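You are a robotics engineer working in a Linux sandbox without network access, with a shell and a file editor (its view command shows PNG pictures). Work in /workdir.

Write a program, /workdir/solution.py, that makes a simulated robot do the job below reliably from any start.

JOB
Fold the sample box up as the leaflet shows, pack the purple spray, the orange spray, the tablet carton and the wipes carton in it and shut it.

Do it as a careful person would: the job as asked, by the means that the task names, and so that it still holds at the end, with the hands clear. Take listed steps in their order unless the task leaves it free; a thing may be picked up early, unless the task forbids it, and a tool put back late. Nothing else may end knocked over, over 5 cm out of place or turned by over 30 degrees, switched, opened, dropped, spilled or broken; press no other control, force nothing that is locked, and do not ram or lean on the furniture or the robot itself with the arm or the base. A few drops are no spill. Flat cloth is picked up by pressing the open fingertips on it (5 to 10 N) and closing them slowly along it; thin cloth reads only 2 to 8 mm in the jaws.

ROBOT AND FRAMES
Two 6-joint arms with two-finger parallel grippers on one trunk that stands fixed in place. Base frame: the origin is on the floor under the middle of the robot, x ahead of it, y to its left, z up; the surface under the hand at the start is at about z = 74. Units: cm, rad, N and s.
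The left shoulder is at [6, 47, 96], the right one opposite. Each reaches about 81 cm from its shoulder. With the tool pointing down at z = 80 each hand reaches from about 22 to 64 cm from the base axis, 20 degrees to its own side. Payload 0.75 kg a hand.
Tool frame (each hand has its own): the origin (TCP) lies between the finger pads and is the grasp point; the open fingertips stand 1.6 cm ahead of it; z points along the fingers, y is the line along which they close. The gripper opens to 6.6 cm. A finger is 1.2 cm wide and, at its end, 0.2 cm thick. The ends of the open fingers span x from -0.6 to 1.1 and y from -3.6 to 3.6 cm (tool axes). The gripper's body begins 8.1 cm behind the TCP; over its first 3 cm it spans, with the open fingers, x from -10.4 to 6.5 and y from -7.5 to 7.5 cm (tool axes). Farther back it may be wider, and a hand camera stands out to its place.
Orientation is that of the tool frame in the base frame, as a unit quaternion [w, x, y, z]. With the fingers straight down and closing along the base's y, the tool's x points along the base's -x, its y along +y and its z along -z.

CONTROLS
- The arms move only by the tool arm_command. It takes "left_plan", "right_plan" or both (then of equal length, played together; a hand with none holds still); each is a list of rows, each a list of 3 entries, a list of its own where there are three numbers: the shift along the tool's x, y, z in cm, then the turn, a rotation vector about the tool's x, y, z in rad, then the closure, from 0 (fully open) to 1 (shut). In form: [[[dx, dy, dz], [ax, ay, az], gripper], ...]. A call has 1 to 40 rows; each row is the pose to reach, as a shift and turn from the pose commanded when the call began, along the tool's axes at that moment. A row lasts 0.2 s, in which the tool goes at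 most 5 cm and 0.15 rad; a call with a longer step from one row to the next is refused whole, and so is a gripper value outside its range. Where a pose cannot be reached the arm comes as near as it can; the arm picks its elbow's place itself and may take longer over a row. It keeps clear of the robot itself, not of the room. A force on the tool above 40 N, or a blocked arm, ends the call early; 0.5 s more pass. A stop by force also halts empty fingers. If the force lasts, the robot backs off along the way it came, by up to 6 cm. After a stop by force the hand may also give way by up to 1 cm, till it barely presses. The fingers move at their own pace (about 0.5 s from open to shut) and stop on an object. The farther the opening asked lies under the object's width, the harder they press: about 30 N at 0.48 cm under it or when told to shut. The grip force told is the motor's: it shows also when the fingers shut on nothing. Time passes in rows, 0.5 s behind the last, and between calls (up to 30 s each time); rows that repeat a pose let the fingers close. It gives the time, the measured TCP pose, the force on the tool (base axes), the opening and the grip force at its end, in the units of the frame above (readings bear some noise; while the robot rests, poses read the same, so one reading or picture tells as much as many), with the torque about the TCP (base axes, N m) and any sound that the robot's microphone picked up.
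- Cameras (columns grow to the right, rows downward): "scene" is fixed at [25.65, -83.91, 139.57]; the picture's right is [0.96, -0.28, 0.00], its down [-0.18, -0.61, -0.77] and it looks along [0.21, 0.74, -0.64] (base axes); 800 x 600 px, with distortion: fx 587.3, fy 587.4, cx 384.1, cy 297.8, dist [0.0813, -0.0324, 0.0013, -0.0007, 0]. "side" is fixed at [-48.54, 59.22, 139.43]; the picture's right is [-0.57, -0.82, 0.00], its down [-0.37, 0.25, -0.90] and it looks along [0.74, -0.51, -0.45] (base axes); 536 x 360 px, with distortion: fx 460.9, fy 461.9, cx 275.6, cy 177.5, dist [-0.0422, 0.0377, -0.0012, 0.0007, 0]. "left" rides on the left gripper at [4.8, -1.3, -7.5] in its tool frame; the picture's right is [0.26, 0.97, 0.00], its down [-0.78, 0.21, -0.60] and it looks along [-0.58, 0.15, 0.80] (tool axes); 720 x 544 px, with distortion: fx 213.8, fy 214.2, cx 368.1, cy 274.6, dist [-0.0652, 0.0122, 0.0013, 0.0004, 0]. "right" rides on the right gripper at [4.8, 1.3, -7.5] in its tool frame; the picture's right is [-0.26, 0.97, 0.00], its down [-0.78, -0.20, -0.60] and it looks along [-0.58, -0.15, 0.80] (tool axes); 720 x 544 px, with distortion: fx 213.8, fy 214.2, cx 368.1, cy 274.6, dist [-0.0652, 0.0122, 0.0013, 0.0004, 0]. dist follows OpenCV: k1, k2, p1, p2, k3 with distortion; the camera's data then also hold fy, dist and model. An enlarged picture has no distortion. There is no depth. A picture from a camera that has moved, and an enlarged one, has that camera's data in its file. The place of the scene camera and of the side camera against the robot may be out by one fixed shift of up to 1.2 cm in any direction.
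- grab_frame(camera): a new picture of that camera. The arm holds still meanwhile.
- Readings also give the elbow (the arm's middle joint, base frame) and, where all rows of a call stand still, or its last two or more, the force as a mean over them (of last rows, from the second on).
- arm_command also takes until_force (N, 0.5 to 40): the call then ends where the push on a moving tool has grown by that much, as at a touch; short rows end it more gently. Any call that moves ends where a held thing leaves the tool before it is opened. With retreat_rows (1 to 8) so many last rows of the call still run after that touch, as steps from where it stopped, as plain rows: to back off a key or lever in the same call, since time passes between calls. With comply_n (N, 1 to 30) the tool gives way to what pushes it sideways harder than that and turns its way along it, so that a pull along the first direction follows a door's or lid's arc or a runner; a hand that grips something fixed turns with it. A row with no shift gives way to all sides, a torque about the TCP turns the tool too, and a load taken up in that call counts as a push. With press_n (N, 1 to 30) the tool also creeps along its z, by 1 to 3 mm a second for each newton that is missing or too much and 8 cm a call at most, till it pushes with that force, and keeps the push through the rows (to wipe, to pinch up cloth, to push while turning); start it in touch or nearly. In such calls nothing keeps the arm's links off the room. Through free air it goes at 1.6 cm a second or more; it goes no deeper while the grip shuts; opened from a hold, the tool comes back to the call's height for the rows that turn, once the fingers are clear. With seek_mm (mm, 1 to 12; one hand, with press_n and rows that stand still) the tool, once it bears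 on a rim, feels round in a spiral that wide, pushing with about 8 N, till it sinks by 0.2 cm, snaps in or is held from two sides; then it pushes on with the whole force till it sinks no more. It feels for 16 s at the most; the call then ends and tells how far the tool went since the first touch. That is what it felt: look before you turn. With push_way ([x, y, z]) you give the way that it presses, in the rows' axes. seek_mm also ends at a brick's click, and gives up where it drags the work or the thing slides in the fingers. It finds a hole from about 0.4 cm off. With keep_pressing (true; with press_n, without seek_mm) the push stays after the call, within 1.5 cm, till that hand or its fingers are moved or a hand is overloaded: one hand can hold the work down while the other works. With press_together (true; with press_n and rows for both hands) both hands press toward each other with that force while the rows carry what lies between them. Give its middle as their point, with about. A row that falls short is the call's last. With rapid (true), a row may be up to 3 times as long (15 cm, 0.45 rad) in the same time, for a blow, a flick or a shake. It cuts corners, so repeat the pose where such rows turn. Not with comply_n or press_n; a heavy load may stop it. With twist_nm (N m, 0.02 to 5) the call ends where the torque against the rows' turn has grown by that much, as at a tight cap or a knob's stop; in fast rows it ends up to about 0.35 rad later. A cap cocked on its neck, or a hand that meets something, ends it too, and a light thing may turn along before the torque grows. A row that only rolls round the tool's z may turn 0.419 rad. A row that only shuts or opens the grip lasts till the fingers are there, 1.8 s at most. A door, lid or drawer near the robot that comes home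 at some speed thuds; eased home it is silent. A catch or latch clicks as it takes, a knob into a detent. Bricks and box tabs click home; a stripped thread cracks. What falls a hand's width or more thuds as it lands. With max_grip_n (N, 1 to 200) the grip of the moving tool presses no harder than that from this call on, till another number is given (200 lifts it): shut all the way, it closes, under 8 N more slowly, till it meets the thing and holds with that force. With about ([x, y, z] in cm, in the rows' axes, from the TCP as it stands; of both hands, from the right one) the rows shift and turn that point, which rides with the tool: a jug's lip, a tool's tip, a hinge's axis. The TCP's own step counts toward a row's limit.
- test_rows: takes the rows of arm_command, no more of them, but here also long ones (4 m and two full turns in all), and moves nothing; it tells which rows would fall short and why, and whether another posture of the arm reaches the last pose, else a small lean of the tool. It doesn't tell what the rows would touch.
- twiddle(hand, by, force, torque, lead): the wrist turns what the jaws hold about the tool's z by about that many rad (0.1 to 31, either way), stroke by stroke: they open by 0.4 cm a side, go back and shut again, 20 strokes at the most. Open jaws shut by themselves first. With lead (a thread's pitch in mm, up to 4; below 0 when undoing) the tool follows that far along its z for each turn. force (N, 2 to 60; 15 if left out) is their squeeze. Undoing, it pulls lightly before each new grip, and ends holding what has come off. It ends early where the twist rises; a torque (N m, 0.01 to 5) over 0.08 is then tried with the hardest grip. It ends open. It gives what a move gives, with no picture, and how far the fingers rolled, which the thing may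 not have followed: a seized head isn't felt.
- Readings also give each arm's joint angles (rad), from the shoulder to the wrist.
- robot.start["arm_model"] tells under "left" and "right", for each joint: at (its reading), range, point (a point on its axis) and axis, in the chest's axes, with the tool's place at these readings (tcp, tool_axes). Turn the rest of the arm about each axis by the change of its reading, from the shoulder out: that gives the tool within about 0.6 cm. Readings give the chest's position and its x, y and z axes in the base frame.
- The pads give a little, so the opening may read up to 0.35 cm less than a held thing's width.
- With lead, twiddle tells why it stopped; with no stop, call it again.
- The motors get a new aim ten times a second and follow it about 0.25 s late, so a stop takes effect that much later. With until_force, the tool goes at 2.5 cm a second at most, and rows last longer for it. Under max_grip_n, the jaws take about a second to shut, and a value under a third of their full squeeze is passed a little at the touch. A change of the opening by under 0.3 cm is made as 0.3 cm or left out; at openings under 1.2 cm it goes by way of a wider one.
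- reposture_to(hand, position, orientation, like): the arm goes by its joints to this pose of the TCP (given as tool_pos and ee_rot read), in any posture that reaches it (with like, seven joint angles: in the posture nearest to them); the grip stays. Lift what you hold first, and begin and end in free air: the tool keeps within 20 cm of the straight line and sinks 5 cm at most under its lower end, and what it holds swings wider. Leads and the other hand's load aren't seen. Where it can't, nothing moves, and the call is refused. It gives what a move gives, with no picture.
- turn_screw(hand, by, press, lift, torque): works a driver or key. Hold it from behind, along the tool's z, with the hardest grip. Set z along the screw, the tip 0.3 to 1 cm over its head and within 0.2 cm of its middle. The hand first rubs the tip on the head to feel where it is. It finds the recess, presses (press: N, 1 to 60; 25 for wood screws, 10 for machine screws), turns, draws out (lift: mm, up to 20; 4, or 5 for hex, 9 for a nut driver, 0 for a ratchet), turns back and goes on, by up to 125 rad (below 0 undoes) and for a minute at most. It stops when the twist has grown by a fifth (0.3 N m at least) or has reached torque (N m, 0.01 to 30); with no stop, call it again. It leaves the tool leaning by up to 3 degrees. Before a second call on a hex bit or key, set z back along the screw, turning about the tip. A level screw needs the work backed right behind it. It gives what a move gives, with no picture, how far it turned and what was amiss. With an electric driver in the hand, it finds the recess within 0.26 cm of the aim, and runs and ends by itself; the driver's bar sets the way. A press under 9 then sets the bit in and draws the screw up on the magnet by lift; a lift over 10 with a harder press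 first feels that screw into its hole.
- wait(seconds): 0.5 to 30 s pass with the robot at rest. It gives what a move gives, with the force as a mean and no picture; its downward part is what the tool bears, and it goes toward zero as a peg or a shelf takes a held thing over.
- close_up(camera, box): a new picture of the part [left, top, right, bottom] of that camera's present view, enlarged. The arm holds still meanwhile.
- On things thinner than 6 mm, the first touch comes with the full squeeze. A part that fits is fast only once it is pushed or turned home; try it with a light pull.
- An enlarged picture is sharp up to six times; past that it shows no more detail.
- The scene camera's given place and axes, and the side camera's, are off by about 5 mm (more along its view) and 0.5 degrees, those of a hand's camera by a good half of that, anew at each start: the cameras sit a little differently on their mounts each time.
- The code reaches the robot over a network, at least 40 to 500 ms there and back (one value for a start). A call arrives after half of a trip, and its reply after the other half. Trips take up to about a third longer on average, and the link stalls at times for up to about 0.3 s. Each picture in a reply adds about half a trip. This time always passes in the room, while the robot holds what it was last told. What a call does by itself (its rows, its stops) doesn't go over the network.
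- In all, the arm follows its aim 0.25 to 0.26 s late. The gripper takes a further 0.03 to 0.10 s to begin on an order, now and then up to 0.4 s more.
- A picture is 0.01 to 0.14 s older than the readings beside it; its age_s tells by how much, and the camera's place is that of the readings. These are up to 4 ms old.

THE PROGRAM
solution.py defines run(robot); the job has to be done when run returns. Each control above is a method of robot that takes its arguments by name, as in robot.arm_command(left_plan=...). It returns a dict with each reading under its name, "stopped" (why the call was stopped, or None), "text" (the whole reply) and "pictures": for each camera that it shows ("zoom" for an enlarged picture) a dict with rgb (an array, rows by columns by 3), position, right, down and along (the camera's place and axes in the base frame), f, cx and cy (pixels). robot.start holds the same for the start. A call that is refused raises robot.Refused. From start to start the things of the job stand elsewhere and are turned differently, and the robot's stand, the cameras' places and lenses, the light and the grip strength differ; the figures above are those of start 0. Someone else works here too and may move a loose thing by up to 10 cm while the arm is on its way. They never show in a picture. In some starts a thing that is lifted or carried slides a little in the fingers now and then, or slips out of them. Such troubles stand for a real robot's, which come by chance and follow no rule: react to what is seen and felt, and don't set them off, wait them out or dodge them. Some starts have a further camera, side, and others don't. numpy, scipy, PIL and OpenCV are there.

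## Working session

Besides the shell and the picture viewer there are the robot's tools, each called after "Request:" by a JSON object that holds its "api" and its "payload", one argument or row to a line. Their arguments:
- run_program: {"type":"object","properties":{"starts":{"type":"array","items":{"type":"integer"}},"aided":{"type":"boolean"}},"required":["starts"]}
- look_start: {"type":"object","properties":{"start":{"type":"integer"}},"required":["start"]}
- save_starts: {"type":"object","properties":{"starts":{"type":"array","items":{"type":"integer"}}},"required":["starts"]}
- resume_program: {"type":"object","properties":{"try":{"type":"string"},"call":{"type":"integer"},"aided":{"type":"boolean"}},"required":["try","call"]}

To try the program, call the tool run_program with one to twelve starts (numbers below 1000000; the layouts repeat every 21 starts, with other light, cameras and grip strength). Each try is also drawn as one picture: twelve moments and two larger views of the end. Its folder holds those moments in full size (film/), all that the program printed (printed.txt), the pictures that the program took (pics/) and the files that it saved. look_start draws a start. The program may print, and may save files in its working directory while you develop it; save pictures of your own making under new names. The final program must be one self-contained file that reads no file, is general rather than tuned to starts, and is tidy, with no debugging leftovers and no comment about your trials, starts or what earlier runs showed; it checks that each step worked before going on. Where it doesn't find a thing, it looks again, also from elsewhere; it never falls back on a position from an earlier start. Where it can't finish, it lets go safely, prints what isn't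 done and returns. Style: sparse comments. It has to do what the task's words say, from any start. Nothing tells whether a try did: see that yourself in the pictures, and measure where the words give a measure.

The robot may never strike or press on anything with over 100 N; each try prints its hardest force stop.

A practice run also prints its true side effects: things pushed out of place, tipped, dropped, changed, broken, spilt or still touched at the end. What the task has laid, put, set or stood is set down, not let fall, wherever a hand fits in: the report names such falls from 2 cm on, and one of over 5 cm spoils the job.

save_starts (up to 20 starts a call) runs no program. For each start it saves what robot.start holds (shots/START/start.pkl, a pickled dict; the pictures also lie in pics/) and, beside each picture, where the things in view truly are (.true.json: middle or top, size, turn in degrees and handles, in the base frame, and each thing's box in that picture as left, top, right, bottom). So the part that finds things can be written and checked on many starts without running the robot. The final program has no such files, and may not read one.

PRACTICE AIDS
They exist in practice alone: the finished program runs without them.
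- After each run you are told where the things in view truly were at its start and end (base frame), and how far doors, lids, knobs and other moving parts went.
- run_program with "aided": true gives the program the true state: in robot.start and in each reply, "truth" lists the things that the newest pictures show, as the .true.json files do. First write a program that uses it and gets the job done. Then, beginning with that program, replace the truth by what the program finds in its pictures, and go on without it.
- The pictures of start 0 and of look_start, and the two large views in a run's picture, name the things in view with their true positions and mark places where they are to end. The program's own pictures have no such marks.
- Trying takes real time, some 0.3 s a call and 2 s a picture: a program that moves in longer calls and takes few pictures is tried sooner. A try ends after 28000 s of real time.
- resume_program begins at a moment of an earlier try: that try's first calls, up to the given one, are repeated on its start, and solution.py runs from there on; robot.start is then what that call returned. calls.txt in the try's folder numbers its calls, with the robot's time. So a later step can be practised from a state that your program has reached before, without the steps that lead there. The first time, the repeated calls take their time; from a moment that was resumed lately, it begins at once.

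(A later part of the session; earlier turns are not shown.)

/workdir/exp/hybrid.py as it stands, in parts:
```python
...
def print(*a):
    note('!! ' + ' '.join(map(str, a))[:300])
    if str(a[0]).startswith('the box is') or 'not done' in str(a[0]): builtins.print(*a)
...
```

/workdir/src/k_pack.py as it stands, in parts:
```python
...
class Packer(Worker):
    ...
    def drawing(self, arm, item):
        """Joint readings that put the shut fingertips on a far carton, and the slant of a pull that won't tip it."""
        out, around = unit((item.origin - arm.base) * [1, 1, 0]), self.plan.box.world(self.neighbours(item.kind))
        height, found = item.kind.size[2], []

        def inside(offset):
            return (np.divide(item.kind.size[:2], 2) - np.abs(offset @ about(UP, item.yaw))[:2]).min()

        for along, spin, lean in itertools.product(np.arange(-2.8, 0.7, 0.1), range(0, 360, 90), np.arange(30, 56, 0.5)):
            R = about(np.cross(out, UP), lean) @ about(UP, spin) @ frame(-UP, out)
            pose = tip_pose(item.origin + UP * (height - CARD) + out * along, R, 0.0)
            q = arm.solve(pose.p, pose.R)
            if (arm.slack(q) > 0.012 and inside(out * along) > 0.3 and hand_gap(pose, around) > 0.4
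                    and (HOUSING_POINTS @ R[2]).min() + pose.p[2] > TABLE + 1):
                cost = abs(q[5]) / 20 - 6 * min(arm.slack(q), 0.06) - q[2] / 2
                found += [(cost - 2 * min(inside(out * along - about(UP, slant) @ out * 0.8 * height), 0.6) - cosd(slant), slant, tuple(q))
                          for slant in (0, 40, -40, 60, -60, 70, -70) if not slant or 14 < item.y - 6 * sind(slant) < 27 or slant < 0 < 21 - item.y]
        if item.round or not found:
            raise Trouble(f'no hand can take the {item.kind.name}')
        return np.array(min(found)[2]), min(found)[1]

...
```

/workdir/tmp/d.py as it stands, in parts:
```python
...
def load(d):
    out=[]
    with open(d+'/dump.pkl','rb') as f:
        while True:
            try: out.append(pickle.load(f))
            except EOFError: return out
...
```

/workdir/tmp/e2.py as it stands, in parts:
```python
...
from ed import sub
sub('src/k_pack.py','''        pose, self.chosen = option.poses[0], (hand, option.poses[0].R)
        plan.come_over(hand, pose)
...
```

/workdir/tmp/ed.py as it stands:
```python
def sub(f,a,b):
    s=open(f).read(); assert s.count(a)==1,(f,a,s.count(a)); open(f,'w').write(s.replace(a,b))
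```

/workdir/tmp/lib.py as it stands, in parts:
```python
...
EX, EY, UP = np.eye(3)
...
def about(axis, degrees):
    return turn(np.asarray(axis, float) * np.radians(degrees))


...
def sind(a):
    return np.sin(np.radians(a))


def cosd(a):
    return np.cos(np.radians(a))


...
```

```bash
cd /workdir && cat tmp/body_far.py; echo ------; cat exp/resume.py; echo ------; cat tmp/far1.py; echo -----; cat mocks.sh fuzz.sh; cat src/i_work.py src/l_job.py
```

```text
def body(folder, packer, eyes):
    plan, hand, kind = eyes.plan, 'left', KINDS[2]; B = plan.body; arm = B.arm[hand]
    item = eyes.locate(kind, hand); start = packer.outstretched(hand, item)
    def joints(pitch, height):
        q = start + [0, 0, 0, 0, pitch, 0]
        for _ in range(4):
            p, R = arm.place(q); q[1] += ((finger_corners(0) @ R[2]).min() + p[2] - TABLE - 2.2 - height) / 72
        return q
    def look(what):
        for c in ('left', 'side'): eyes.close_view(c) if 0 else SPY.grab_frame(camera=c)
        pose = B.pose(hand); tips = finger_corners(0) @ pose.R.T + pose.p; tip = tips[np.argmin(tips[:, 2])]; t = true_item(kind)
        note(f'{what} tip {tip} in carton {(tip - t.origin) @ about(UP, t.yaw)} q {np.degrees(arm.q)} F {B.reply["left_force"]}', item=item)
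    plan.by_turns(hand, joints(0.05, 5), 0.0); look('hover')
    B.rezero(hand)
    B.move({hand: [Pose(*arm.place(joints(h / 100, h)), 0.0) for h in (4, 3, 2, 1, 0.5, 0.2)]}); look('on')
    for a in np.linspace(0.03, 0.45, 15).reshape(-1, 3):
        B.move({hand: [Pose(*arm.place(joints(p, 0)), 0.0, -UP * 5) for p in a]}); look(f'{a[-1]:.2f}')
    B.move({hand: [Pose(*arm.place(joints(0.45, h)), 0.0) for h in (1, 3, 5, 7)]})
------
def run(robot):
    global SPY
    SPY = Spy(robot); S = STATE
    SPY.start = SPY.wait(seconds=0.5)
    eyes = Eyes.__new__(Eyes); plan = eyes.plan = Planner(Body(SPY)); eyes.body, eyes.robot = plan.body, SPY
    eyes.lens = {c: dict(p, rgb=np.zeros(p['shape'], 'u1')) for c, p in S['lens'].items()}
    eyes.white = {c: np.array(v, 'f4') for c, v in S['white'].items()}
    eyes.mount, eyes.fixed = [{c: tuple(map(np.array, v)) for c, v in S[k].items()} for k in ('mount', 'fixed')]
    eyes.errors, eyes.rest = {h: np.array(v) for h, v in S['errors'].items()}, {}
    for h in HANDS: plan.body.arm[h].calibrate(eyes.errors[h])
    plan.home, eyes.true_home, plan.table_edge = Box(*S['home']), Box(*S['true']), S['edge']
    for c in (*eyes.fixed, *HANDS): SPY.grab_frame(camera=c)
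    t = true_box(); plan.box = Box(*(np.array([t.x, t.y, t.yaw]) + eyes.bias), t.angles)
    note('resumed ' + brief(t))
    try: body(Folder(eyes), Packer(eyes), eyes)
    except Exception:
        import traceback
        note('CRASH ' + traceback.format_exc()); builtins.print('CRASH', traceback.format_exc().splitlines()[-1])
------
import sys,time; sys.path.insert(0,'/workdir/tmp')
from lib import *
np.set_printoptions(precision=1,suppress=True)
class B: pass
body=B(); body.arm={h:Arm(h) for h in HANDS}; body.load={}
plan=Planner(body); eyes=B(); eyes.plan=plan; eyes.body=body; eyes.rest={KINDS[0]:Item(KINDS[0],38,22,0).ground()}
plan.box=Box(34,1,0); plan.home=Box(43,-9,0); plan.table_edge=24
P=Packer(eyes); arm=body.arm['left']
for r in (72,74,75.5,76.7):
  for y,off in ((10,0),(18,45),(24,90),(20.5,80)):
    x=6+np.sqrt(r*r-(47-y)**2); t=time.time()
    try:
        q,sl=P.drawing(arm,Item(KINDS[2],x,y,np.degrees(np.arctan2(y-47,x-6))+off)); p,R=arm.place(q); print(r,y,off,np.degrees(q),sl,'lean',np.degrees(np.arccos(-R[2,2])).round(),'tip',np.linalg.norm((p+R[:,2]*1.6-arm.base)[:2]).round(1),round(time.time()-t,1))
    except Trouble as e: print(r,e)
-----
#!/bin/bash
cd /workdir; echo "$@" | tr ' ' '\n' | OMP_NUM_THREADS=1 OPENBLAS_NUM_THREADS=1 xargs -P 2 -I{} sh -c 'echo "{}: $(python3 mock.py {} 2>&1 | tail -3 | cut -c1-150 | tr "\n" " ") drags $(grep -c " drag " /tmp/mk/{}/log.txt) puts $(grep -c " put " /tmp/mk/{}/log.txt) !! $(grep -c "!!" /tmp/mk/{}/log.txt)"'
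#!/bin/bash
cd /workdir; cat src/[a-z]_*.py exp/hybrid.py > tmp/fuzz_solution.py
echo "$@" | tr ' ' '\n' | OMP_NUM_THREADS=1 OPENBLAS_NUM_THREADS=1 xargs -P ${P:-2} -I{} sh -c 'echo "{}: $(python3 fuzz.py {} 2>&1 | tail -3 | cut -c1-150 | tr "\n" " ") drags $(grep -c " drag " /tmp/mk/f{}/log.txt) puts $(grep -c " put " /tmp/mk/f{}/log.txt) !! $(grep -c "!!" /tmp/mk/f{}/log.txt)"'
# ---------------------------------------------------------------- working on the box

class Worker:
    """What folding and packing have in common: getting ready, pressing, moving the box and getting over a failed move."""

    def __init__(self, eyes):
        self.eyes, self.plan, self.body = eyes, eyes.plan, eyes.body
        self.chosen, self.worked = (HANDS[1], DOWN), []

    def see(self, hand, expected=()):
        """Look what has become of the creases that have been worked."""
        self.plan.box = self.plan.box.folded(dict(expected))
        self.eyes.look(hand, self.worked)
        self.worked = []

    def prepare(self, make_options, hands=HANDS, make_holds=lambda: None, unsure=()):
        """Choose how to work, move the box if that helps, come over the place and look once more, also at the creases unsure."""
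        self.eyes.watch_goods()
        self.plan.barred = []
        for drags_left in range(3, -3, -1):
            choice = self.plan.choose(make_options(), hands, make_holds(), drags_left > 0)
            if choice.place is not self.plan.box:
                self.drag(choice.place)
                continue
            before, self.chosen = self.plan.box, (choice.hand, choice.option.poses[0].R)
            if choice.hold:
                self.plan.come_over(other(choice.hand), choice.hold.poses[0])
            else:
                self.plan.park(other(choice.hand))
            self.plan.come_over(choice.hand, choice.option.poses[0])
            self.worked = list(unsure)
            self.see(choice.hand)
            if (np.linalg.norm(self.plan.box.origin - before.origin) < 1.0
                    and all(abs(self.plan.box.angles[name] - before.angles[name]) < 8 for name in unsure)):
                self.plan.come_over(choice.hand, choice.option.poses[0])
                if choice.hold:
                    self.plan.come_over(other(choice.hand), choice.hold.poses[0])
                return choice
        raise Trouble('the box does not stay where it is put')

    def attempt(self, action, *args):
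        """Do a step; if it goes wrong, get both hands clear and look again."""
        try:
            return action(*args)
        except Trouble as why:
            print(why)
            self.plan.platform += 1.5 * ("robot's body" in str(why))
            self.plan.caution = min(self.plan.caution + 0.7 * ('passed its limit' in str(why)), 4.0)
            self.plan.failed.append(self.chosen)
            for hand in (self.chosen[0], other(self.chosen[0])):
                self.get_clear(hand)
            self.see(self.chosen[0])

    def until(self, done, action, tries):
        self.plan.failed = []
        for _ in range(tries):
            if done():
                return True
            self.attempt(action)
        return done()

    def get_clear(self, hand):
        """Go back along the way that the hand has come, then up."""
        arm = self.body.arm[hand]
        trail = arm.trail
        for _ in range(4):
            self.body.rezero(hand)
            here = self.body.pose(hand)
            apart = [np.linalg.norm(a.p - here.p) + 10 * angle_between(a, here) for a in trail]
            trail = trail[:np.argmin(apart)] if trail else []
            back = [here] + [a._replace(w=max(a.w, here.w), push=np.multiply(a.push, 0.5)) for a in trail[::-2]]
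            try:
                return self.body.move({hand: back + [lifted(back[-1], TABLE + self.plan.clear_height())]})
            except Trouble as why:
                print(why)
            finally:
                arm.trail = []

    def come_down(self, hand, pose, stop=0.8):
        self.body.arm[hand].trail = []
        self.plan.go(hand, [self.plan.hover(pose), shifted(pose, UP * (stop + 1.5)), shifted(pose, UP * stop)], 3.0)

    def too_high(self, hand):
        """How much higher the fingertips are than they were asked to be."""
        want = self.body.arm[hand].want
        return hand_corners(self.body.pose(hand)._replace(w=want.w))[:, 2].min() - hand_corners(want)[:, 2].min()

    def astray(self, hand):
        """How far sideways the fingertips are from where they were asked to be."""
        here, want = self.body.pose(hand), self.body.arm[hand].want
        return (here.p - want.p + (here.R - want.R)[:, 2] * TIP_Z) * [1, 1, 0]

    def feel(self, hand, way):
        """Go that way, feel for what is under its end and shift the hand's next poses to suit."""
        self.plan.go(hand, [shifted(pose, 0) for pose in way] + [way[-1]._replace(push=-UP * 7)], step=0.5)
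        note(f'   miss {hand} {self.too_high(hand):.2f} {self.astray(hand)[:2]}') #DEBUG
        if self.too_high(hand) > 0.75:
            raise Stopped(f'the {hand} hand has come down on something')
        self.plan.nudge[hand] = np.clip(self.too_high(hand), -0.45, 0.45)

    def press(self, hand, pose, force, wide=None):
        """Press on the card under a pose; the hand may come down more widely open."""
        self.come_down(hand, wide or pose, 0.5 if wide else 0.8)
        self.feel(hand, [shifted(pose, UP * 0.3)] * 2 * bool(wide) + [pose])
        self.plan.go(hand, [pose._replace(push=-UP * force)], step=0.5)
        if self.too_high(hand) < -0.6:
            raise Stopped(f'there is no card under the {hand} hand')

    def hold_down(self, choice, force=HOLD_FORCE):
        self.press(other(choice.hand), choice.hold.poses[0], force)

    def let_up(self, hand):
        pose = self.body.arm[hand].want
        self.body.arm[hand].trail = []
        self.body.move({hand: [shifted(pose, UP * 0.6), lifted(pose, TABLE + self.plan.clear_height())]}, 3.0)
        self.body.arm[hand].trail = []

    def wall_grips(self, marks, tilt):
        """In a box that holds goods the fingers open less widely and stay higher up."""
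        return wall_grips(marks, tilt, *(2.6, 2.8) * bool(self.plan.packed))

    def drag(self, place):
        """Move the box by a raised wall or, as long as there is none, by pressing on its floor."""
        box, walls = self.plan.box, self.plan.raised_walls()
        grips = self.wall_grips(walls, -SPREAD * (box.angles['front'] > 80)) if walls else [
            Option((lean / 30) ** 2, [standing(UP * CARD, about(UP, spin) @ about(EY, lean) @ DOWN, 5.0)._replace(push=-UP * 9)], [{}])
            for spin, lean in itertools.product(range(0, 360, 45), LEANS)]
        options = [grip._replace(poses=[grip.poses[0], box.local_pose(place.poses(grip.poses)[0])]) for grip in grips]
        choice = self.plan.search(options, HANDS, None, [box], {})[1]
        if not choice:
            return self.plan.barred.append(place)
        hand, option, *_ = choice
        start, self.chosen = option.poses[0], (hand, option.poses[0].R)
        self.plan.park(other(hand))
        self.plan.come_over(hand, start)
        self.see(hand)
        self.plan.come_over(hand, start)
        end = self.plan.box.local_pose(place.poses([start])[0])
        if walls:
            self.worked = ['side' + option.team] if self.plan.box.angles['front'] < 80 else []
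            self.come_down(hand, start)
            self.plan.go(hand, [start] + [start._replace(w=0.0)] * 2 + [end._replace(w=0.0)] * 2 + [end] * 2, 1.5, max_grip_n=200)
        else:
            self.press(hand, start, 9)
            self.plan.go(hand, [end], step=1.0)
        self.plan.box = Box(place.x, place.y, place.yaw, self.plan.box.angles)
        self.let_up(hand)
        self.see(hand)
        note(f' drag {hand} to ({place.x:.1f},{place.y:.1f},{place.yaw:.0f})', ['side+', 'side-']) #DEBUG

    def pushes(self):
        return [Push(self.plan.box, lean, side, tilt).option((lean / 30) ** 2 + (tilt + 55) / 20)
                for lean in LEANS[:7] for side in (1, -1) for tilt in (-55, -45)]

    def tucks(self):
        return [Tuck(self.plan.box, lean, side, tilt).option((lean / 30) ** 2 + abs(tilt + 46) / 10)
                for lean in LEANS[:7] for side in (1, -1) for tilt in (-46, -54)]

    def place_box(self):
        """Move the box to where it can be both packed and shut."""
        reaches = [[Option((lean / 13) ** 2, [standing(np.array([0, -5.7, 0.85]), R)], [{}]) for lean, R in attitudes((0, 12, 24))]]
        reaches += [[Option((lean / 35) ** 2, [standing(np.array([x, 3.4, 0.85]), about(UP, spin) @ about(EY, lean) @ DOWN, 5.0)], [{}])
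                     for spin in range(0, 360, 90) for lean in LEANS[:5]] for x in (-3.7, 3.7)]
        self.eyes.watch_goods()
        self.plan.barred = []
        for _ in range(4):
            place = self.plan.choose(self.pushes(), ['right'], self.tucks(), besides=reaches).place
            if place is self.plan.box:
                break
            self.drag(place)


# ---------------------------------------------------------------- the job

def give_up(packer):
    """Set down what is held and take both hands off the work."""
    try:
        if packer.held and packer.has(*packer.held):
            packer.put(in_box=False)
        for hand in HANDS if packer.plan.box else ():
            packer.get_clear(hand)
            packer.plan.park(hand)
    except Trouble as why:
        print(why)


def run(robot):
    eyes = Eyes(Planner(Body(robot)))
    folder, packer = Folder(eyes), Packer(eyes)
    steps = [('finding the box', eyes.survey), ('folding it', folder.fold), ('packing it', packer.pack), ('shutting it', folder.shut)]
    for index, (_, step) in enumerate(steps):
        try:
            step()
        except Exception as why:
            import traceback; note('CRASH ' + traceback.format_exc()) if not isinstance(why, Trouble) else 0 #DEBUG
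            print(f"{why}; not done: {', '.join(name for name, _ in steps[index:])}")
            return give_up(packer)
    print('the box is folded, packed and shut')
```

```bash
cd /workdir && cat src/a_math.py src/b_arm.py
```

```text
import copy
import functools
import itertools
import re
from collections import namedtuple

import cv2
import numpy as np
from scipy.optimize import least_squares
from scipy.spatial import ConvexHull, cKDTree
from scipy.spatial.transform import Rotation

HANDS = ('left', 'right')
TABLE = 74.0
OPEN = 6.6
EX, EY, UP = np.eye(3)


class Trouble(Exception):
    """A step cannot be done as planned."""


class Stopped(Trouble):
    """A move did not run to its end."""


def unit(v):
    v = np.asarray(v, float)
    return v / np.linalg.norm(v)


def turn(vector):
    return cv2.Rodrigues(np.asarray(vector, float))[0]


def about(axis, degrees):
    return turn(np.asarray(axis, float) * np.radians(degrees))


def rotvec(R):
    return Rotation.from_matrix(R).as_rotvec()


def frame(z, y):
    z = unit(z)
    y = unit(y - z * (y @ z))
    return np.column_stack([np.cross(y, z), y, z])


def sind(a):
    return np.sin(np.radians(a))


def cosd(a):
    return np.cos(np.radians(a))


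def wrap(degrees, period=360):
    return (degrees + period / 2) % period - period / 2


# ---------------------------------------------------------------- arms

Pose = namedtuple('Pose', 'p R w push', defaults=(OPEN, (0, 0, 0)))
PRESSED = 7.5
TIP_Z, TIP_X, TIP_HALF, TIP_THICK, FACE_LEAN = 1.6, 0.25, 0.58, 0.2, 0.1


def tip_pose(point, R, w, side=0, push=(0, 0, 0)):
    """Pose that puts the lowest corner of a fingertip (side -1 or 1; 0: between them) at point."""
    x = TIP_X - TIP_HALF * np.clip(R[2, 0] / 0.05, -1, 1)
    return Pose(point - R @ [x, side * (w / 2 + TIP_THICK), TIP_Z], R, w, push)


def blend(a, b, f):
    return Pose(a.p + (b.p - a.p) * f, a.R @ turn(rotvec(a.R.T @ b.R) * f), a.w + (b.w - a.w) * f,
                np.add(a.push, np.subtract(b.push, a.push) * f))


def angle_between(a, b):
    return np.arccos(np.clip((np.vdot(a.R, b.R) - 1) / 2, -1, 1))


def between(start, way, step, swing):
    """The poses of way with as many put between that no step is longer than step and swing."""
    rows = []
    for goal in way:
        n = max(np.linalg.norm(goal.p - start.p) / step, angle_between(start, goal) / swing,
                np.linalg.norm(np.subtract(goal.push, start.push)) / 5, abs(goal.w - start.w) / 1.5, 1)
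        n = int(np.ceil(n - 1e-6))
        rows += [blend(start, goal, (i + 1) / n) for i in range(n)]
        start = goal
    return rows


class Arm:
    """Kinematics of one arm, its calibration, and what its soft joints have to be told."""
    UPPER, CRANK, FORE, HAND = np.hypot(30, 6), np.arctan2(6, 30), 30.0, 20.0
    LOW = np.array([-3.054, -1.815, 0.035, -3.054, -1.832, -3.054])
    HIGH = np.array([3.054, 1.221, 3.106, 3.054, 2.199, 3.054])
    PLAY = np.array([3.5, 22, 10.5, 3.8, 6.3, 5.0]) / 1000
    STIFF = np.array([200, 200, 420, 100, 150, 20])
    FELT = np.array([0.3, 2.8, 2.1])

    def __init__(self, hand):
        self.hand = hand
        self.side = 1 if hand == 'left' else -1
        self.base = np.array([6.0, 47.0 * self.side, 96.0])
        self.sign = np.array([-self.side, 1, 1, -self.side, 1, -self.side])
        self.calibrate(np.zeros(12))
        self.q = self.goal = self.want = self.told = None
        self.trail = []
        self.lag = np.zeros(6)

    def calibrate(self, errors):
        """errors: joint offsets (rad), shift (cm) and tilt (rad) of the arm's foot."""
        self.offsets, self.shift, self.tilt = errors[:6], errors[6:9], turn(errors[9:12])

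    def chain(self, q):
        a = q * self.sign
        R1 = turn(UP * a[0])
        elbow = self.base + R1 @ [np.sin(a[1] + self.CRANK), 0, np.cos(a[1] + self.CRANK)] * self.UPPER
        R3 = R1 @ turn(EY * (a[1] + a[2]))
        wrist = elbow + R3[:, 2] * self.FORE
        R4 = R3 @ turn(UP * a[3])
        R = R4 @ turn(EY * a[4]) @ turn(UP * a[5])
        axes = np.array([UP, R1[:, 1], R1[:, 1], R3[:, 2], R4[:, 1], R[:, 2]]) * self.sign[:, None]
        return wrist + R[:, 2] * self.HAND, R, axes, np.array([self.base, self.base, elbow, wrist, wrist, wrist])

    def place(self, q):
        """Where the tool truly is at these joint readings."""
        p, R = self.chain(q + self.offsets)[:2]
        return self.base + self.shift + self.tilt @ (p - self.base), self.tilt @ R

    def solve(self, p, R):
        """Joint readings that truly put the tool there (nan out of reach); takes stacks of poses."""
        R = self.tilt.T @ R
        x, y, z = np.moveaxis((p - self.shift - self.base) @ self.tilt - R[..., 2] * self.HAND, -1, 0)
        c = (x * x + y * y + z * z - self.UPPER ** 2 - self.FORE ** 2) / (2 * self.UPPER * self.FORE)
        bend, waist = np.arccos(np.where(np.abs(c) <= 1, c, np.nan)), np.arctan2(y, x)
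        rise = np.arctan2(np.hypot(x, y), z) - np.arctan2(self.FORE * np.sin(bend), self.UPPER + self.FORE * c)
        cw, sw, cf, sf = np.cos(waist), np.sin(waist), np.cos(rise + bend), np.sin(rise + bend)
        forearm = np.stack([cw * cf, sw * cf, -sf, -sw, cw, 0 * cw, cw * sf, sw * sf, cf], -1)
        M = forearm.reshape(x.shape + (3, 3)) @ R
        q = [waist, rise - self.CRANK, bend + self.CRANK, np.arctan2(M[..., 1, 2], M[..., 0, 2]),
             np.arccos(np.clip(M[..., 2, 2], -1, 1)), np.arctan2(M[..., 2, 1], -M[..., 2, 0])]
        return np.stack(q, -1) * self.sign - self.offsets

    def slack(self, q):
        """How far (rad) the joints are from their stops and from a straight wrist."""
        room = np.minimum(np.minimum(q - self.LOW, self.HIGH - q).min(-1), q[..., 4] - 0.3)
        return np.nan_to_num(room, nan=-1.0)

    def sag(self, q):
        _, R, axes, _ = self.chain(q)
        hand = axes @ np.cross(UP, R[:, 2])
        upper, fore = np.sin(q[1] + self.CRANK), np.sin(q[1] + q[2])
        return np.array([0, 21 * upper + 12.5 * fore, 5.5 * fore, 8 * hand[3], 5 * hand[4], 0]) / 1000

    def reading(self, q, ways, push):
        """The force that would be read, friction and all, while the joints move those ways; takes stacks."""
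        waist, shoulder, elbow = np.moveaxis(100 * self.FELT * (self.sign * ways)[..., :3], -1, 0)
        heading, a, b = q[..., 0] * self.sign[0], q[..., 1] + self.CRANK, q[..., 1] + q[..., 2]
        r, z = self.UPPER * np.sin(a) + self.FORE * np.sin(b), self.UPPER * np.cos(a) + self.FORE * np.cos(b)
        size = self.FORE * self.UPPER * np.sin(a - b)
        out, round_ = (elbow * r - shoulder * self.FORE * np.sin(b)) / size, waist / r
        force = [out * np.cos(heading) - round_ * np.sin(heading), out * np.sin(heading) + round_ * np.cos(heading),
                 (elbow * z - shoulder * self.FORE * np.cos(b)) / size]
        return np.linalg.norm(np.stack(force, -1) + push, axis=-1)

    def at_ease(self, q):
        """Whether the arm is far from its stops, and bent enough that its friction won't stop it; takes stacks."""
        return (self.slack(q) > 0.18) & (self.reading(q, np.array([1, 1, -1, 0, 0, 0]), 0) < 35)

    def aim(self, pose):
        """The pose to command next, allowing for sag, friction and the push that is wanted."""
        q = self.solve(pose.p, pose.R)
        if self.slack(q) < -0.04:
            raise Trouble(f'the {self.hand} arm cannot reach {np.round(pose.p)}')
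        p, R, axes, points = self.chain(q)
        give = np.cross(axes, p + R[:, 2] * TIP_Z - points) @ pose.push / 100 / self.STIFF
        sag, play = self.sag(q), self.PLAY.copy()
        play[1] = 0.009 + 0.6 * max(sag[1], 0.012)
        moving = np.abs(q - self.goal) > 0.001
        if np.linalg.norm(pose.push) > PRESSED:
            # friction fades in a joint that stands still against something
            self.lag = np.clip((q - self.goal) / 0.002, -1, 1)
            moving[:] = True
        else:
            self.lag[moving] = np.sign(q - self.goal)[moving]
        self.goal[moving] = q[moving]
        self.want = pose
        return Pose(*self.chain(self.goal + give - sag + play * self.lag)[:2], pose.w)


class Body:
    """Both arms and the calls that move them."""

    def __init__(self, robot):
        self.robot = robot
        self.arm = {h: Arm(h) for h in HANDS}
        self.clicks, self.load = 0, {}
        self.read(robot.start)

    def read(self, reply):
        self.reply = reply
        self.clicks += sum(line.count('click') for line in reply['text'].splitlines() if line.startswith('heard'))
        for h, arm in self.arm.items():
            arm.q = np.delete(reply[h + '_joint angles'], 2)

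    def opening(self, hand):
        return self.reply[hand + '_opening']

    def squeeze(self, hand):
        return self.reply[hand + '_finger_force']

    def pose(self, hand):
        return Pose(*self.arm[hand].place(self.arm[hand].q), self.opening(hand))

    def command(self, hand, p, R):
        self.read(self.robot.reposture_to(hand=hand, position=p.tolist(), like=np.insert(self.arm[hand].q, 2, 0).tolist(),
                                          orientation=np.roll(Rotation.from_matrix(R).as_quat(), 1).tolist()))

    def rezero(self, hand):
        """Command an absolute pose at the arm's present place, since rows count from the last command."""
        arm = self.arm[hand]
        q = np.clip(arm.q - arm.sag(arm.q), arm.LOW + 0.005, arm.HIGH - 0.005)
        p, R = arm.chain(q)[:2]
        try:
            self.command(hand, p, R)
        except self.robot.Refused:
            pass
        w = arm.want.w if arm.want else self.opening(hand)
        arm.told, arm.goal, arm.want = Pose(p, R, w), arm.q.copy(), self.pose(hand)._replace(w=w)
        arm.lag = np.clip((q + arm.sag(q) - arm.q) / arm.PLAY, -1, 1)

    def move(self, ways, step=2.0, swing=0.08, **options):
        """Take each hand through its list of poses; one with a load stays shut."""
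        ways = {h: [pose._replace(w=0.0) for pose in way] if h in self.load else way for h, way in ways.items()}
        for h in ways:
            if self.arm[h].told is None:
                self.rezero(h)
        rows = {h: between(self.arm[h].want, way + way[-1:] * int(np.linalg.norm(way[-1].push) > PRESSED), step, swing)
                for h, way in ways.items()}
        count = max(map(len, rows.values()))
        try:
            aims = [{h: self.arm[h].told for h in ways}]
            for i in range(count):
                last, aim = aims[-1], {h: self.arm[h].aim(rows[h][min(i, len(rows[h]) - 1)]) for h in ways}
                n = max(int(max(np.linalg.norm(aim[h].p - last[h].p) / 4.9, angle_between(aim[h], last[h]) / 0.147))
                        for h in ways) + 1
                aims += [{h: blend(last[h], aim[h], (k + 1) / n) for h in ways} for k in range(n)]
            for h in ways:
                self.arm[h].trail += rows[h]
            while len(aims) > 1:
                n = next((i for i, aim in enumerate(aims[1:41]) if max(angle_between(aim[h], aims[0][h]) for h in ways) > 2.6), 40)
                aims = aims[self.send({h: [aim[h] for aim in aims[1:n + 1]] for h in ways}, options):]
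        except Trouble:
            for h in ways:
                self.arm[h].told = None
            raise

    def send(self, aims, options):
        """Play rows in one call; returns how many of them are done."""
        plans, done = {}, min(map(len, aims.values()))
        for h, rows in aims.items():
            told = self.arm[h].told
            plans[h + '_plan'] = [[((a.p - told.p) @ told.R).tolist(), rotvec(told.R.T @ a.R).tolist(),
                                   float(np.clip(1 - a.w / OPEN, 0, 1))] for a in rows]
        try:
            verdict = self.robot.test_rows(**plans)
            if any('fall short' in key for key in verdict):
                raise Stopped('a move would fall short: ' + verdict['text'])
            self.read(self.robot.arm_command(**plans, **options))
            if why := self.reply['stopped']:
                # card that shifts between the fingers ends a call as if it were dropped
                shifted_in = re.search(r'row (\d+).*left the tool', why)
                if self.load or not shifted_in:
                    why = why.split(' (the readings')[0].split(';')[0] + f', of {done}' #DEBUG
                    raise Stopped(why.split(' (the readings')[0].split(';')[0])
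                done = min(int(shifted_in[1]), done)
                note(f'   resent {done}') #DEBUG
                for h, rows in aims.items():
                    self.command(h, *rows[done - 1][:2])
        except self.robot.Refused as why:
            raise Stopped(f'a move was refused: {why}')
        for h, rows in aims.items():
            self.arm[h].told = rows[done - 1]
        return done
```

```bash
cd /workdir && python3 - <<'P'
import sys; sys.path.insert(0,'tmp')
from ed import sub
sub('src/k_pack.py', """        height, found = item.kind.size[2], []

        def inside""", """        height, found = item.kind.size[2], []
        pulls = {slant: -about(UP, slant) @ out for slant in (0, 40, -40, 60, -60, 70, -70)}
        pulls = {slant: way for slant, way in pulls.items() if not slant or min(item.y, 14) < item.y + 6 * way[1] < 27}

        def inside""")
sub('src/k_pack.py', """                found += [(cost - 2 * min(inside(out * along - about(UP, slant) @ out * 0.8 * height), 0.6) - cosd(slant), slant, tuple(q))
                          for slant in (0, 40, -40, 60, -60, 70, -70) if not slant or 14 < item.y - 6 * sind(slant) < 27 or slant < 0 < 21 - item.y]
""", """                found += [(cost - 2 * min(inside(out * along + way * 0.8 * height), 0.6) - cosd(slant), slant, tuple(q))
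                          for slant, way in pulls.items()]
""")
P
./lib.sh; python3 tmp/far1.py; python3 - <<'P'
import sys; sys.path.insert(0,'/workdir')
import os; os.chdir('/workdir')
from tmp.d import *
for r in ('106_start6','106_start63','107_start6','107_start63','104_start63'):
    print(r,[e['what'][:20] for e in load('runs/'+r)][:4], os.listdir('runs/'+r))
P
cat tmp/t_far.py; grep -n "def note" -A28 exp/hybrid.py
```

```text
72 10 0 [30.9 62.9 51.3  0.  20.9 -0. ] 0 lean 45.0 tip 72.1 1.2
72 18 45 [23.8 63.5 50.3  0.  20.7 -0. ] 0 lean 45.0 tip 72.4 1.2
72 24 90 [18.6 65.  47.7 -0.  20.8  0. ] 0 lean 46.0 tip 73.1 1.0
72 20.5 80 [21.6 65.  47.7 -0.  20.8 -0. ] 0 lean 46.0 tip 73.1 1.1
74 10 0 [30.  67.  44.3  0.  20.7 -0. ] 0 lean 48.0 tip 74.0 1.0
74 18 45 [23.1 67.8 43.2 -0.  20.   0. ] 0 lean 49.0 tip 74.3 1.0
74 24 90 [18.1 69.1 41.4 -0.  19.   0. ] 0 lean 50.0 tip 74.9 0.9
74 20.5 80 [21.  69.1 41.4 -0.  19.   0. ] 0 lean 50.0 tip 74.9 0.9
75.5 10 0 [29.3 69.2 41.5 -0.  18.3 -0. ] -40 lean 51.0 tip 75.0 0.8
75.5 18 45 [22.3 69.  42.6  0.6 18.4 89.3] 40 lean 50.0 tip 74.6 0.8
75.5 24 90 [17.5 69.  42.6  0.6 18.4 89.3] 70 lean 50.0 tip 74.6 0.8
75.5 20.5 80 [20.5 69.1 41.4  0.  19.  -0. ] 70 lean 51.0 tip 74.9 0.8
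76.7 10 0 [ 29.1  69.   42.6  -0.6  18.4 -89.3] -70 lean 50.0 tip 74.6 0.8
76.7 18 45 [22.  69.  42.6  0.6 18.4 89.3] 40 lean 50.0 tip 74.6 0.8
76.7 no hand can take the tablet carton
76.7 no hand can take the tablet carton
106_start6 ['survey', 'spot', 'spot', 'spot'] ['log.txt', 'film', 'calls.txt', 'solution.py', 'printed.txt', 'pics', 'dump.pkl', 'film.png']
106_start63 ['survey', 'spot', 'spot', 'spot'] ['log.txt', 'film', 'calls.txt', 'solution.py', 'printed.txt', 'pics', 'dump.pkl', 'film.png']
107_start6 ['survey', 'spot', 'spot', 'spot'] ['log.txt', 'film', 'calls.txt', 'solution.py', 'printed.txt', 'pics', 'dump.pkl', 'film.png']
107_start63 ['survey', 'spot', 'spot', 'spot'] ['log.txt', 'film', 'calls.txt', 'solution.py', 'printed.txt', 'pics', 'dump.pkl', 'film.png']
104_start63 ['survey', 'spot', 'spot', 'spot'] ['log.txt', 'film', 'calls.txt', 'solution.py', 'printed.txt', 'pics', 'dump.pkl', 'film.png']

def shove(packer, item, to):
    plan, hand = packer.plan, 'left'; arm = plan.body.arm[hand]
    out = unit((item.origin - arm.base) * [1, 1, 0]); ext = -((item.points() - item.origin) @ out).min()
    p = arm.base + out * min(to - ext + 0.3, 75.0)
    start = packer.outstretched(hand, item._replace(x=p[0], y=p[1]))
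    def joints(pitch, height):
        q = start + [0, 0, 0, 0, pitch, 0]
        for _ in range(4):
            p, R = arm.place(q); q[1] += ((finger_corners(0) @ R[2]).min() + p[2] - TABLE - 2.2 - height) / 72
        return q
    ready = Pose(*arm.place(np.r_[start[0], 0.75, 1.35, start[3], 0.55, start[5]]), 0.0)
    plan.travel(hand, ready); plan.by_turns(hand, joints(0.75, 5), 0.0); plan.body.rezero(hand)
    plan.body.move({hand: [Pose(*arm.place(joints(0.75, h)), 0.0) for h in (3, 1, 0, -1)]}); plan.body.rezero(hand)
    plan.body.move({hand: [Pose(*arm.place(joints(a, np.interp(a, (0, 0.2), (-0.4, -1)))), 0.0) for a in np.linspace(0.72, 0, 24)]}); plan.body.rezero(hand)
    plan.body.move({hand: [Pose(*arm.place(joints(a, h)), 0.0) for a, h in ((0.05, -0.3), (0.1, 1), (0.1, 4), (0.1, 7))]})
    plan.by_turns(hand, arm.solve(ready.p, ready.R), OPEN)

def run(robot):
    global SPY
    SPY = Spy(robot); eyes = Eyes(Planner(Body(SPY))); packer = Packer(eyes); plan = eyes.plan
    def where():
        item = eyes.locate(kind, 'left'); d = np.hypot(item.x - 6, item.y - 47); note(f'{kind.name} {d:.1f}', item=item); return item, d
    try:
        eyes.survey(); eyes.watch_goods(); kind = KINDS[2]
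        item, d = where()
        for to in (74, 76, 77.2):
            for _ in range(3):
                if d < to - 0.7:
                    try: shove(packer, item, min(to, d + 7.5))
                    except Trouble as why: print('shove', why); packer.get_clear('left')
                    item, d = where()
            for _ in range(4):
                try: packer.draw_near(item)
                except Trouble as why: print(why); packer.get_clear('left')
                item, d = where()
                if d < 72: break
    except Exception:
        import traceback; note('CRASH ' + traceback.format_exc())
30:def note(text, names=None, item=None):
31-    if names is not None and true_box(): text += ' | ' + brief(true_box(), names)
32-    if item and true_item(item.kind):
33-        g = true_item(item.kind); text += f" | err {item.x - g.x:.1f},{item.y - g.y:.1f},{wrap(item.yaw - g.yaw, 360 if g.round else 180):.0f} true {g.x:.1f},{g.y:.1f},{SPY.T[g.kind.name]['centre'][2]},{g.yaw:.0f} tilt {SPY.T[g.kind.name]['tilt']}"
34-    with open('log.txt', 'a') as f: f.write(f'{SPY.n:4d} {SPY.t:4.0f} {text}\n')
35-def print(*a):
36-    note('!! ' + ' '.join(map(str, a))[:300])
37-    if str(a[0]).startswith('the box is') or 'not done' in str(a[0]): builtins.print(*a)
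38-def dump(what):
39-    with open('dump.pkl', 'ab') as f: pickle.dump(what, f)
40-def recipe(v):
41-    return dict(v.recipe, slack=v.slack)
42-PlainEyes = Eyes
43-class Eyes(PlainEyes):
44-    def view(self, camera, picture=None):
45-        picture = picture or self.robot.grab_frame(camera=camera)['pictures'][camera]
46-        v = super().view(camera, picture)
47-        v.recipe = dict(camera=camera, call=picture.get('call'), white=self.white[camera], R=v.R, t=v.t, parts=self.robot_parts(camera), q=camera in HANDS and self.body.arm[camera].q)
48-        return v
49-    def debug(self, what):
50-        if true_box():
51-            note(f'home {brief(self.plan.box)}', [])
52-    def survey(self):
53-        if SPY.mock:
54-            self.plan.home = self.plan.box = true_box(); self.plan.table_edge = SPY.robot.edge
55-            for h in HANDS:
56-                self.plan.park(h)
57-                for pose in self.lookouts(h, 11): self.visit(h, pose)
58-                self.plan.park(h)
```

```bash
cd /workdir && cat src/f_plan.py
```

```text
# ---------------------------------------------------------------- choosing and reaching a way to work

Option = namedtuple('Option', 'cost poses folds touches pin args team held', defaults=([], None, None, None, None))
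Choice = namedtuple('Choice', 'hand option hold place')
PLATFORM_X, PLATFORM_TOP = 18.5, 88.5
WORK_X, WORK_Y = 58.0, -44.0
LEANS = (0, 12, -12, 24, -24, 34, -34, 42, -42)
DOWN = frame(-UP, EY)
NOTHING = np.zeros((0, 3))


def other(hand):
    return HANDS[hand == 'left']


def attitudes(leans):
    """(lean, orientation) of a hand that points down, leaning and spun every way."""
    return [(lean, about([cosd(heading), sind(heading), 0], lean) @ about(UP, spin) @ DOWN) for lean in leans
            for heading in range(0, 360 if lean else 1, 45) for spin in range(0, 360, 45)]


def hand_corners(pose):
    return np.vstack([finger_corners(pose.w), HOUSING_POINTS]) @ pose.R.T + pose.p


def shifted(pose, by):
    return pose._replace(p=pose.p + by, push=(0, 0, 0))


def lifted(pose, height, load=NOTHING):
    """The pose raised till no part of the hand is lower than height, nor its load much lower."""
    lowest = min(hand_corners(pose)[:, 2].min(), (load @ pose.R[2]).min(initial=99) + pose.p[2] + 0.9)
    return shifted(pose, UP * max(0.0, height - lowest))


def hand_gap(pose, points):
    return min(housing_gap(pose, points), finger_gap(pose, points))


def standing(point, R, w=0.0):
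    """The pose whose fingertips just stand on point."""
    pose = Pose(point - R @ [TIP_X, 0, TIP_Z], R, w)
    return shifted(pose, UP * (point[2] - (finger_corners(w) @ R[2]).min() - pose.p[2]))


class Planner:
    """Picks the hands, their leans and, if need be, a better place for the box; takes the hands there."""

    def __init__(self, body):
        self.body = body
        self.box = self.home = self.table_edge = None
        self.goods, self.packed, self.things, self.platform = {}, {}, NOTHING, PLATFORM_X
        self.caution, self.failed, self.barred, self.nudge = 0.0, [], [], dict.fromkeys(HANDS, 0.0)

    def contents(self):
        """The goods that are packed; their places are kept in the box's frame, so that they go where it goes."""
        return [Item(kind, *self.box.world(place)[:2], self.box.yaw + yaw) for kind, (place, yaw) in self.packed.items()]

    def clear_height(self):
        return 7.8 if self.body.load else max(self.box.top, 4.0) + 2.5

    def hover(self, pose):
        return lifted(pose, self.clear_height())

    def clears_box(self, option):
        others = [n for n in PANELS if n not in option.touches]
        steps = list(zip(option.poses, option.folds))
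        for pose, folds in (steps[0], steps[-1]):
            steps += [(blend(pose, self.hover(pose), f), folds) for f in (0.25, 0.5, 0.75)]
        for pose, folds in steps:
            box = self.box.folded(folds)
            raised = box.points(others)
            if ((HOUSING_POINTS @ pose.R[2]).min() + pose.p[2] < 1.3 or housing_gap(pose, box.points()) < 0.8
                    or finger_gap(pose, raised[raised[:, 2] > 0.5]) < 0.3):
                return False
        return True

    def in_room(self, points, far=WORK_X):
        """Whether the points stay over the near part of the table or over ground that the blank has covered."""
        X, Y, height = self.home.local(points).T
        x, y = points[:, 0] - 0.4 * height, points[:, 1] + 1.3 * height
        return (((x < far) & (y > WORK_Y)) | ((X - 0.4 * height < 15.5) & (Y + 1.3 * height > -33.5) & (y > WORK_Y - 4))).all()

    def clears_room(self, poses):
        return all(self.in_room(hand_corners(pose)) and hand_gap(pose, self.things) > 0.5 for pose in poses)

    def peak(self, hand, poses):
        """The greatest force that will be read on the way through the poses."""
        arm = self.body.arm[hand]
        q = arm.solve(np.array([a.p for a in poses]), np.array([a.R for a in poses]))
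        return arm.reading(q[1:], np.clip(np.diff(q, axis=0) / 0.002, -1, 1), np.array([a.push for a in poses[1:]])).max()

    def strain(self, hand, poses, origins, turns):
        """For each place of the box, how near the arm comes to its stops and to a stop by force (inf: beyond)."""
        arm = self.body.arm[hand]
        p, push = [np.array([getattr(a, part) for a in poses], float) @ turns.transpose(0, 2, 1) for part in ('p', 'push')]
        q = arm.solve(p + origins[:, None], turns[:, None] @ np.array([a.R for a in poses]))
        slack, steps = arm.slack(q).min(1), np.diff(q, axis=1)
        cost, fit = np.full(len(q), np.inf), (slack > 0.06) & (np.abs(steps) < 2.0).all((1, 2))
        if fit.any():
            q, push, ways = q[fit], push[fit], np.clip(steps[fit] / 0.015, -1, 1)
            lesser = np.minimum(np.abs(push[:, :-1]), np.abs(push[:, 1:])) * np.sign(push[:, 1:])
            peak = np.hstack([arm.reading(q[:, :-1], ways, lesser), arm.reading(q[:, 1:], ways, push[:, 1:]),
                              arm.reading(q[:, [0, -1]], np.array([0, 1, -1, 0, 0.5, 0]), 0)]).max(1)
            cost[fit] = ((np.maximum(0.25 - slack[fit], 0) * 6) ** 2 + (np.maximum(peak + self.caution - 28, 0) / 4) ** 3
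                         + np.where(peak < 40, 0, np.inf))
        return cost

    def places(self, shift):
        """Places for the box on ground that it has covered or toward the robot; it can be turned by a raised wall."""
        box, found = self.box, []
        outline = box.points()
        outline = np.vstack([outline[ConvexHull(outline[:, :2]).vertices], outline[::12]])
        yaws = [yaw for yaw in np.arange(shift[2] - 36, 37, 12) if self.raised_walls() and 5 < abs(yaw - box.yaw) < 42]
        for x, y, yaw in itertools.product(np.arange(shift[0] - 14, 13, 2), np.arange(shift[1] - 12, 13, 3), [box.yaw] + yaws):
            there = Box(box.x + x, box.y + y, yaw, box.angles)
            points = there.world(outline)
            if any(np.linalg.norm(there.origin - a.origin) + abs(yaw - a.yaw) / 4 < 3.5 for a in self.barred):
                continue
            if ((x or y or yaw != box.yaw) and there.x > self.table_edge + 5 and points[:, 0].min() > 12
                    and points[:, 1].max() < max(self.home.y + 20, 12) and self.in_room(points)
                    and (not len(self.things) or cKDTree(self.things[:, :2]).query(points[:, :2])[0].min() > 1.5)):
                found.append(there)
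        return found

    def raised_walls(self):
        return [mark for mark in '+-' if self.box.angles['side' + mark] > 66]

    def ranked(self, hand, options, places, toll):
        """(cost for each place of the box, option, its poses from hover to hover) of those in reach, the cheapest first."""
        origins, turns = np.array([box.origin for box in places]), np.array([box.R for box in places])
        found = []
        for option in options:
            poses = [self.hover(option.poses[0]), *option.poses, self.hover(option.poses[-1])]
            cost = option.cost + toll + self.strain(hand, poses, origins, turns)
            cost += 3 * sum(hand == who and np.trace(R.T @ poses[0].R) > 2.97 for who, R in self.failed)
            if option.pin is not None:
                cost[turns[:, 0] @ option.pin + origins[:, 0] < self.table_edge + 0.6] = np.inf
            if np.isfinite(cost.min()):
                corners = np.vstack([hand_corners(pose) for pose in poses])
                low = corners[corners[:, 2] < PLATFORM_TOP - TABLE]
                cost[(low @ turns[:, 0].T).min(0, initial=99) + origins[:, 0] < self.platform] = np.inf
            if np.isfinite(cost.min()):
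                found.append((cost, option, poses))
        return sorted(found, key=lambda entry: entry[0].min())

    def choose(self, options, hands=HANDS, holds=None, may_shift=True, besides=()):
        """The best way to do one of the options, with the other hand at one of the holds if any are given.

        It counts for a place of the box if the left hand can also do one of each list of options besides.
        """
        verdicts = {}
        cost, choice = self.search(options, hands, holds, [self.box], verdicts, besides=besides)
        for shift in itertools.product((0, 1), (0, 1.5), (0, 6)):
            if cost > 2.5 + len(self.packed) and may_shift:
                choice = self.search(options, hands, holds, self.places(shift), verdicts, cost, besides)[1] or choice
            if choice:
                return choice
        raise Trouble('no hand can get there')

    def search(self, options, hands, holds, places, verdicts, best=np.inf, besides=()):
        if not places:
            return best, None
        toll = np.array([0 if box is self.box else 2 + 0.1 * np.linalg.norm(box.origin - self.box.origin)
                         + 0.02 * abs(box.yaw - self.box.yaw) for box in places])
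        for others in besides:
            toll = np.min([toll + 20] + [cost for cost, *_ in self.ranked('left', others, places, toll)], axis=0)
        pairs = []
        for hand in hands:
            work = self.ranked(hand, options, places, toll)
            rest = self.ranked(other(hand), holds, places, 0) if holds is not None and work else [(0 * toll, None, [])]
            costs = np.array([b[0] for b in rest]).reshape(-1, len(places))
            pairs += [(least, hand, a, b) for a in work for b, least in zip(rest, (a[0] + costs).min(1)) if least < best]

        def usable(option):
            if id(option) not in verdicts:
                verdicts[id(option)] = option is None or self.clears_box(option)
            return verdicts[id(option)]

        choice, patience = None, 4000
        for least, hand, (cost, option, poses), (more, hold, held) in sorted(pairs, key=lambda pair: pair[0]):
            if least >= best or not patience:
                break
            if hold and hold.team != option.team or not (usable(option) and usable(hold)):
                continue
            patience -= 1
            if hold and any(hands_gap(a, b) < 2.0 for b in held[:2] for a in poses[:option.held][::-1]):
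                continue
            cost = cost + more
            for k in np.argsort(cost)[:30]:
                if cost[k] < best and self.clears_room(places[k].poses(poses + held)):
                    best, choice = cost[k], Choice(hand, option, hold, places[k])
        return best, choice

    def go(self, hand, poses, step=2.0, **options):
        """Move through poses that are given in the box's frame."""
        self.body.move({hand: [a._replace(p=a.p + UP * self.nudge[hand]) for a in self.box.poses(poses)]}, step, **options)

    def route(self, hand, goal):
        """A way to a pose in free air, by the joints and over the box; a load is turned last, once it is clear of the table's edge."""
        arm = self.body.arm[hand]
        height = TABLE + (self.clear_height() if self.box else 15.0) - 0.3
        load = self.body.load.get(hand, NOTHING)
        start = lifted(self.body.pose(hand), height, load)
        a, b = arm.solve(start.p, start.R), arm.solve(goal.p, goal.R)
        if min(arm.slack(a), arm.slack(b)) < 0:
            raise Trouble(f'the {hand} arm cannot get over the box')
        corners = [a, np.r_[b[:5], a[5]], b] if len(load) and abs(b - a)[5] > 0.3 else [a, b]
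        joints = np.vstack([np.linspace(one, two, int(np.abs(two - one).max() / 0.24) + 2)[1:] for one, two in zip(corners, corners[1:])])
        return [start] + [lifted(Pose(*arm.place(q), w), height, load)
                          for q, w in zip(joints[:-1], np.linspace(start.w, goal.w, len(joints) + 1)[1:])] + [goal]

    def travel(self, hand, goal):
        arm, self.nudge[hand] = self.body.arm[hand], 0.0
        for tries_left in (2, 1, 0):
            self.body.rezero(hand)
            try:
                return self.body.move({hand: self.route(hand, goal)}, step=3.8, swing=0.125)
            except Stopped as why:
                if not tries_left or 'passed its limit' not in str(why):
                    raise
                print(why) #DEBUG
                self.draw_in(hand)
            finally:
                arm.trail = []

    def by_turns(self, hand, goal, w):
        """Go to those joint readings with the elbow and the rest taking turns, since their friction adds up in a stretched arm."""
        arm, elbow = self.body.arm[hand], np.arange(6) == 2
        order = (elbow, ~elbow) if goal[2] < arm.q[2] else (~elbow, elbow)
        for stage, joints in itertools.product(np.linspace(arm.q, goal, int(abs(goal - arm.q)[2] / 0.27) + 2)[1:], order):
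            self.body.rezero(hand)
            self.body.move({hand: [Pose(*arm.place(q), w) for q in np.linspace(arm.q, np.where(joints, stage, arm.q), 9)[1:]]}, 3.8)

    def draw_in(self, hand):
        arm = self.body.arm[hand]
        self.by_turns(hand, arm.q + [0, -0.22, 0.26, 0, 0, 0], self.body.opening(hand))

    def park(self, hand):
        """Take the hand aside, with its camera on the work."""
        side = self.body.arm[hand].side
        goal = Pose(np.array([26.0, 36.0 * side, 97.0]), about(EY, -16) @ about(EX, -42 * side) @ DOWN)
        if np.linalg.norm(self.body.pose(hand).p - goal.p) > 3:
            self.travel(hand, goal)

    def make_way(self, hand, goal):
        there = self.body.pose(other(hand))
        if min(hands_gap(a, there) for a in self.route(hand, goal)) < 2.0:
            self.park(other(hand))

    def come_over(self, hand, pose):
        """Bring the hand over a pose that is given in the box's frame; the other one makes way if need be."""
        goal = self.box.poses([self.hover(pose)])[0]
        self.make_way(hand, goal)
        self.travel(hand, goal)
```

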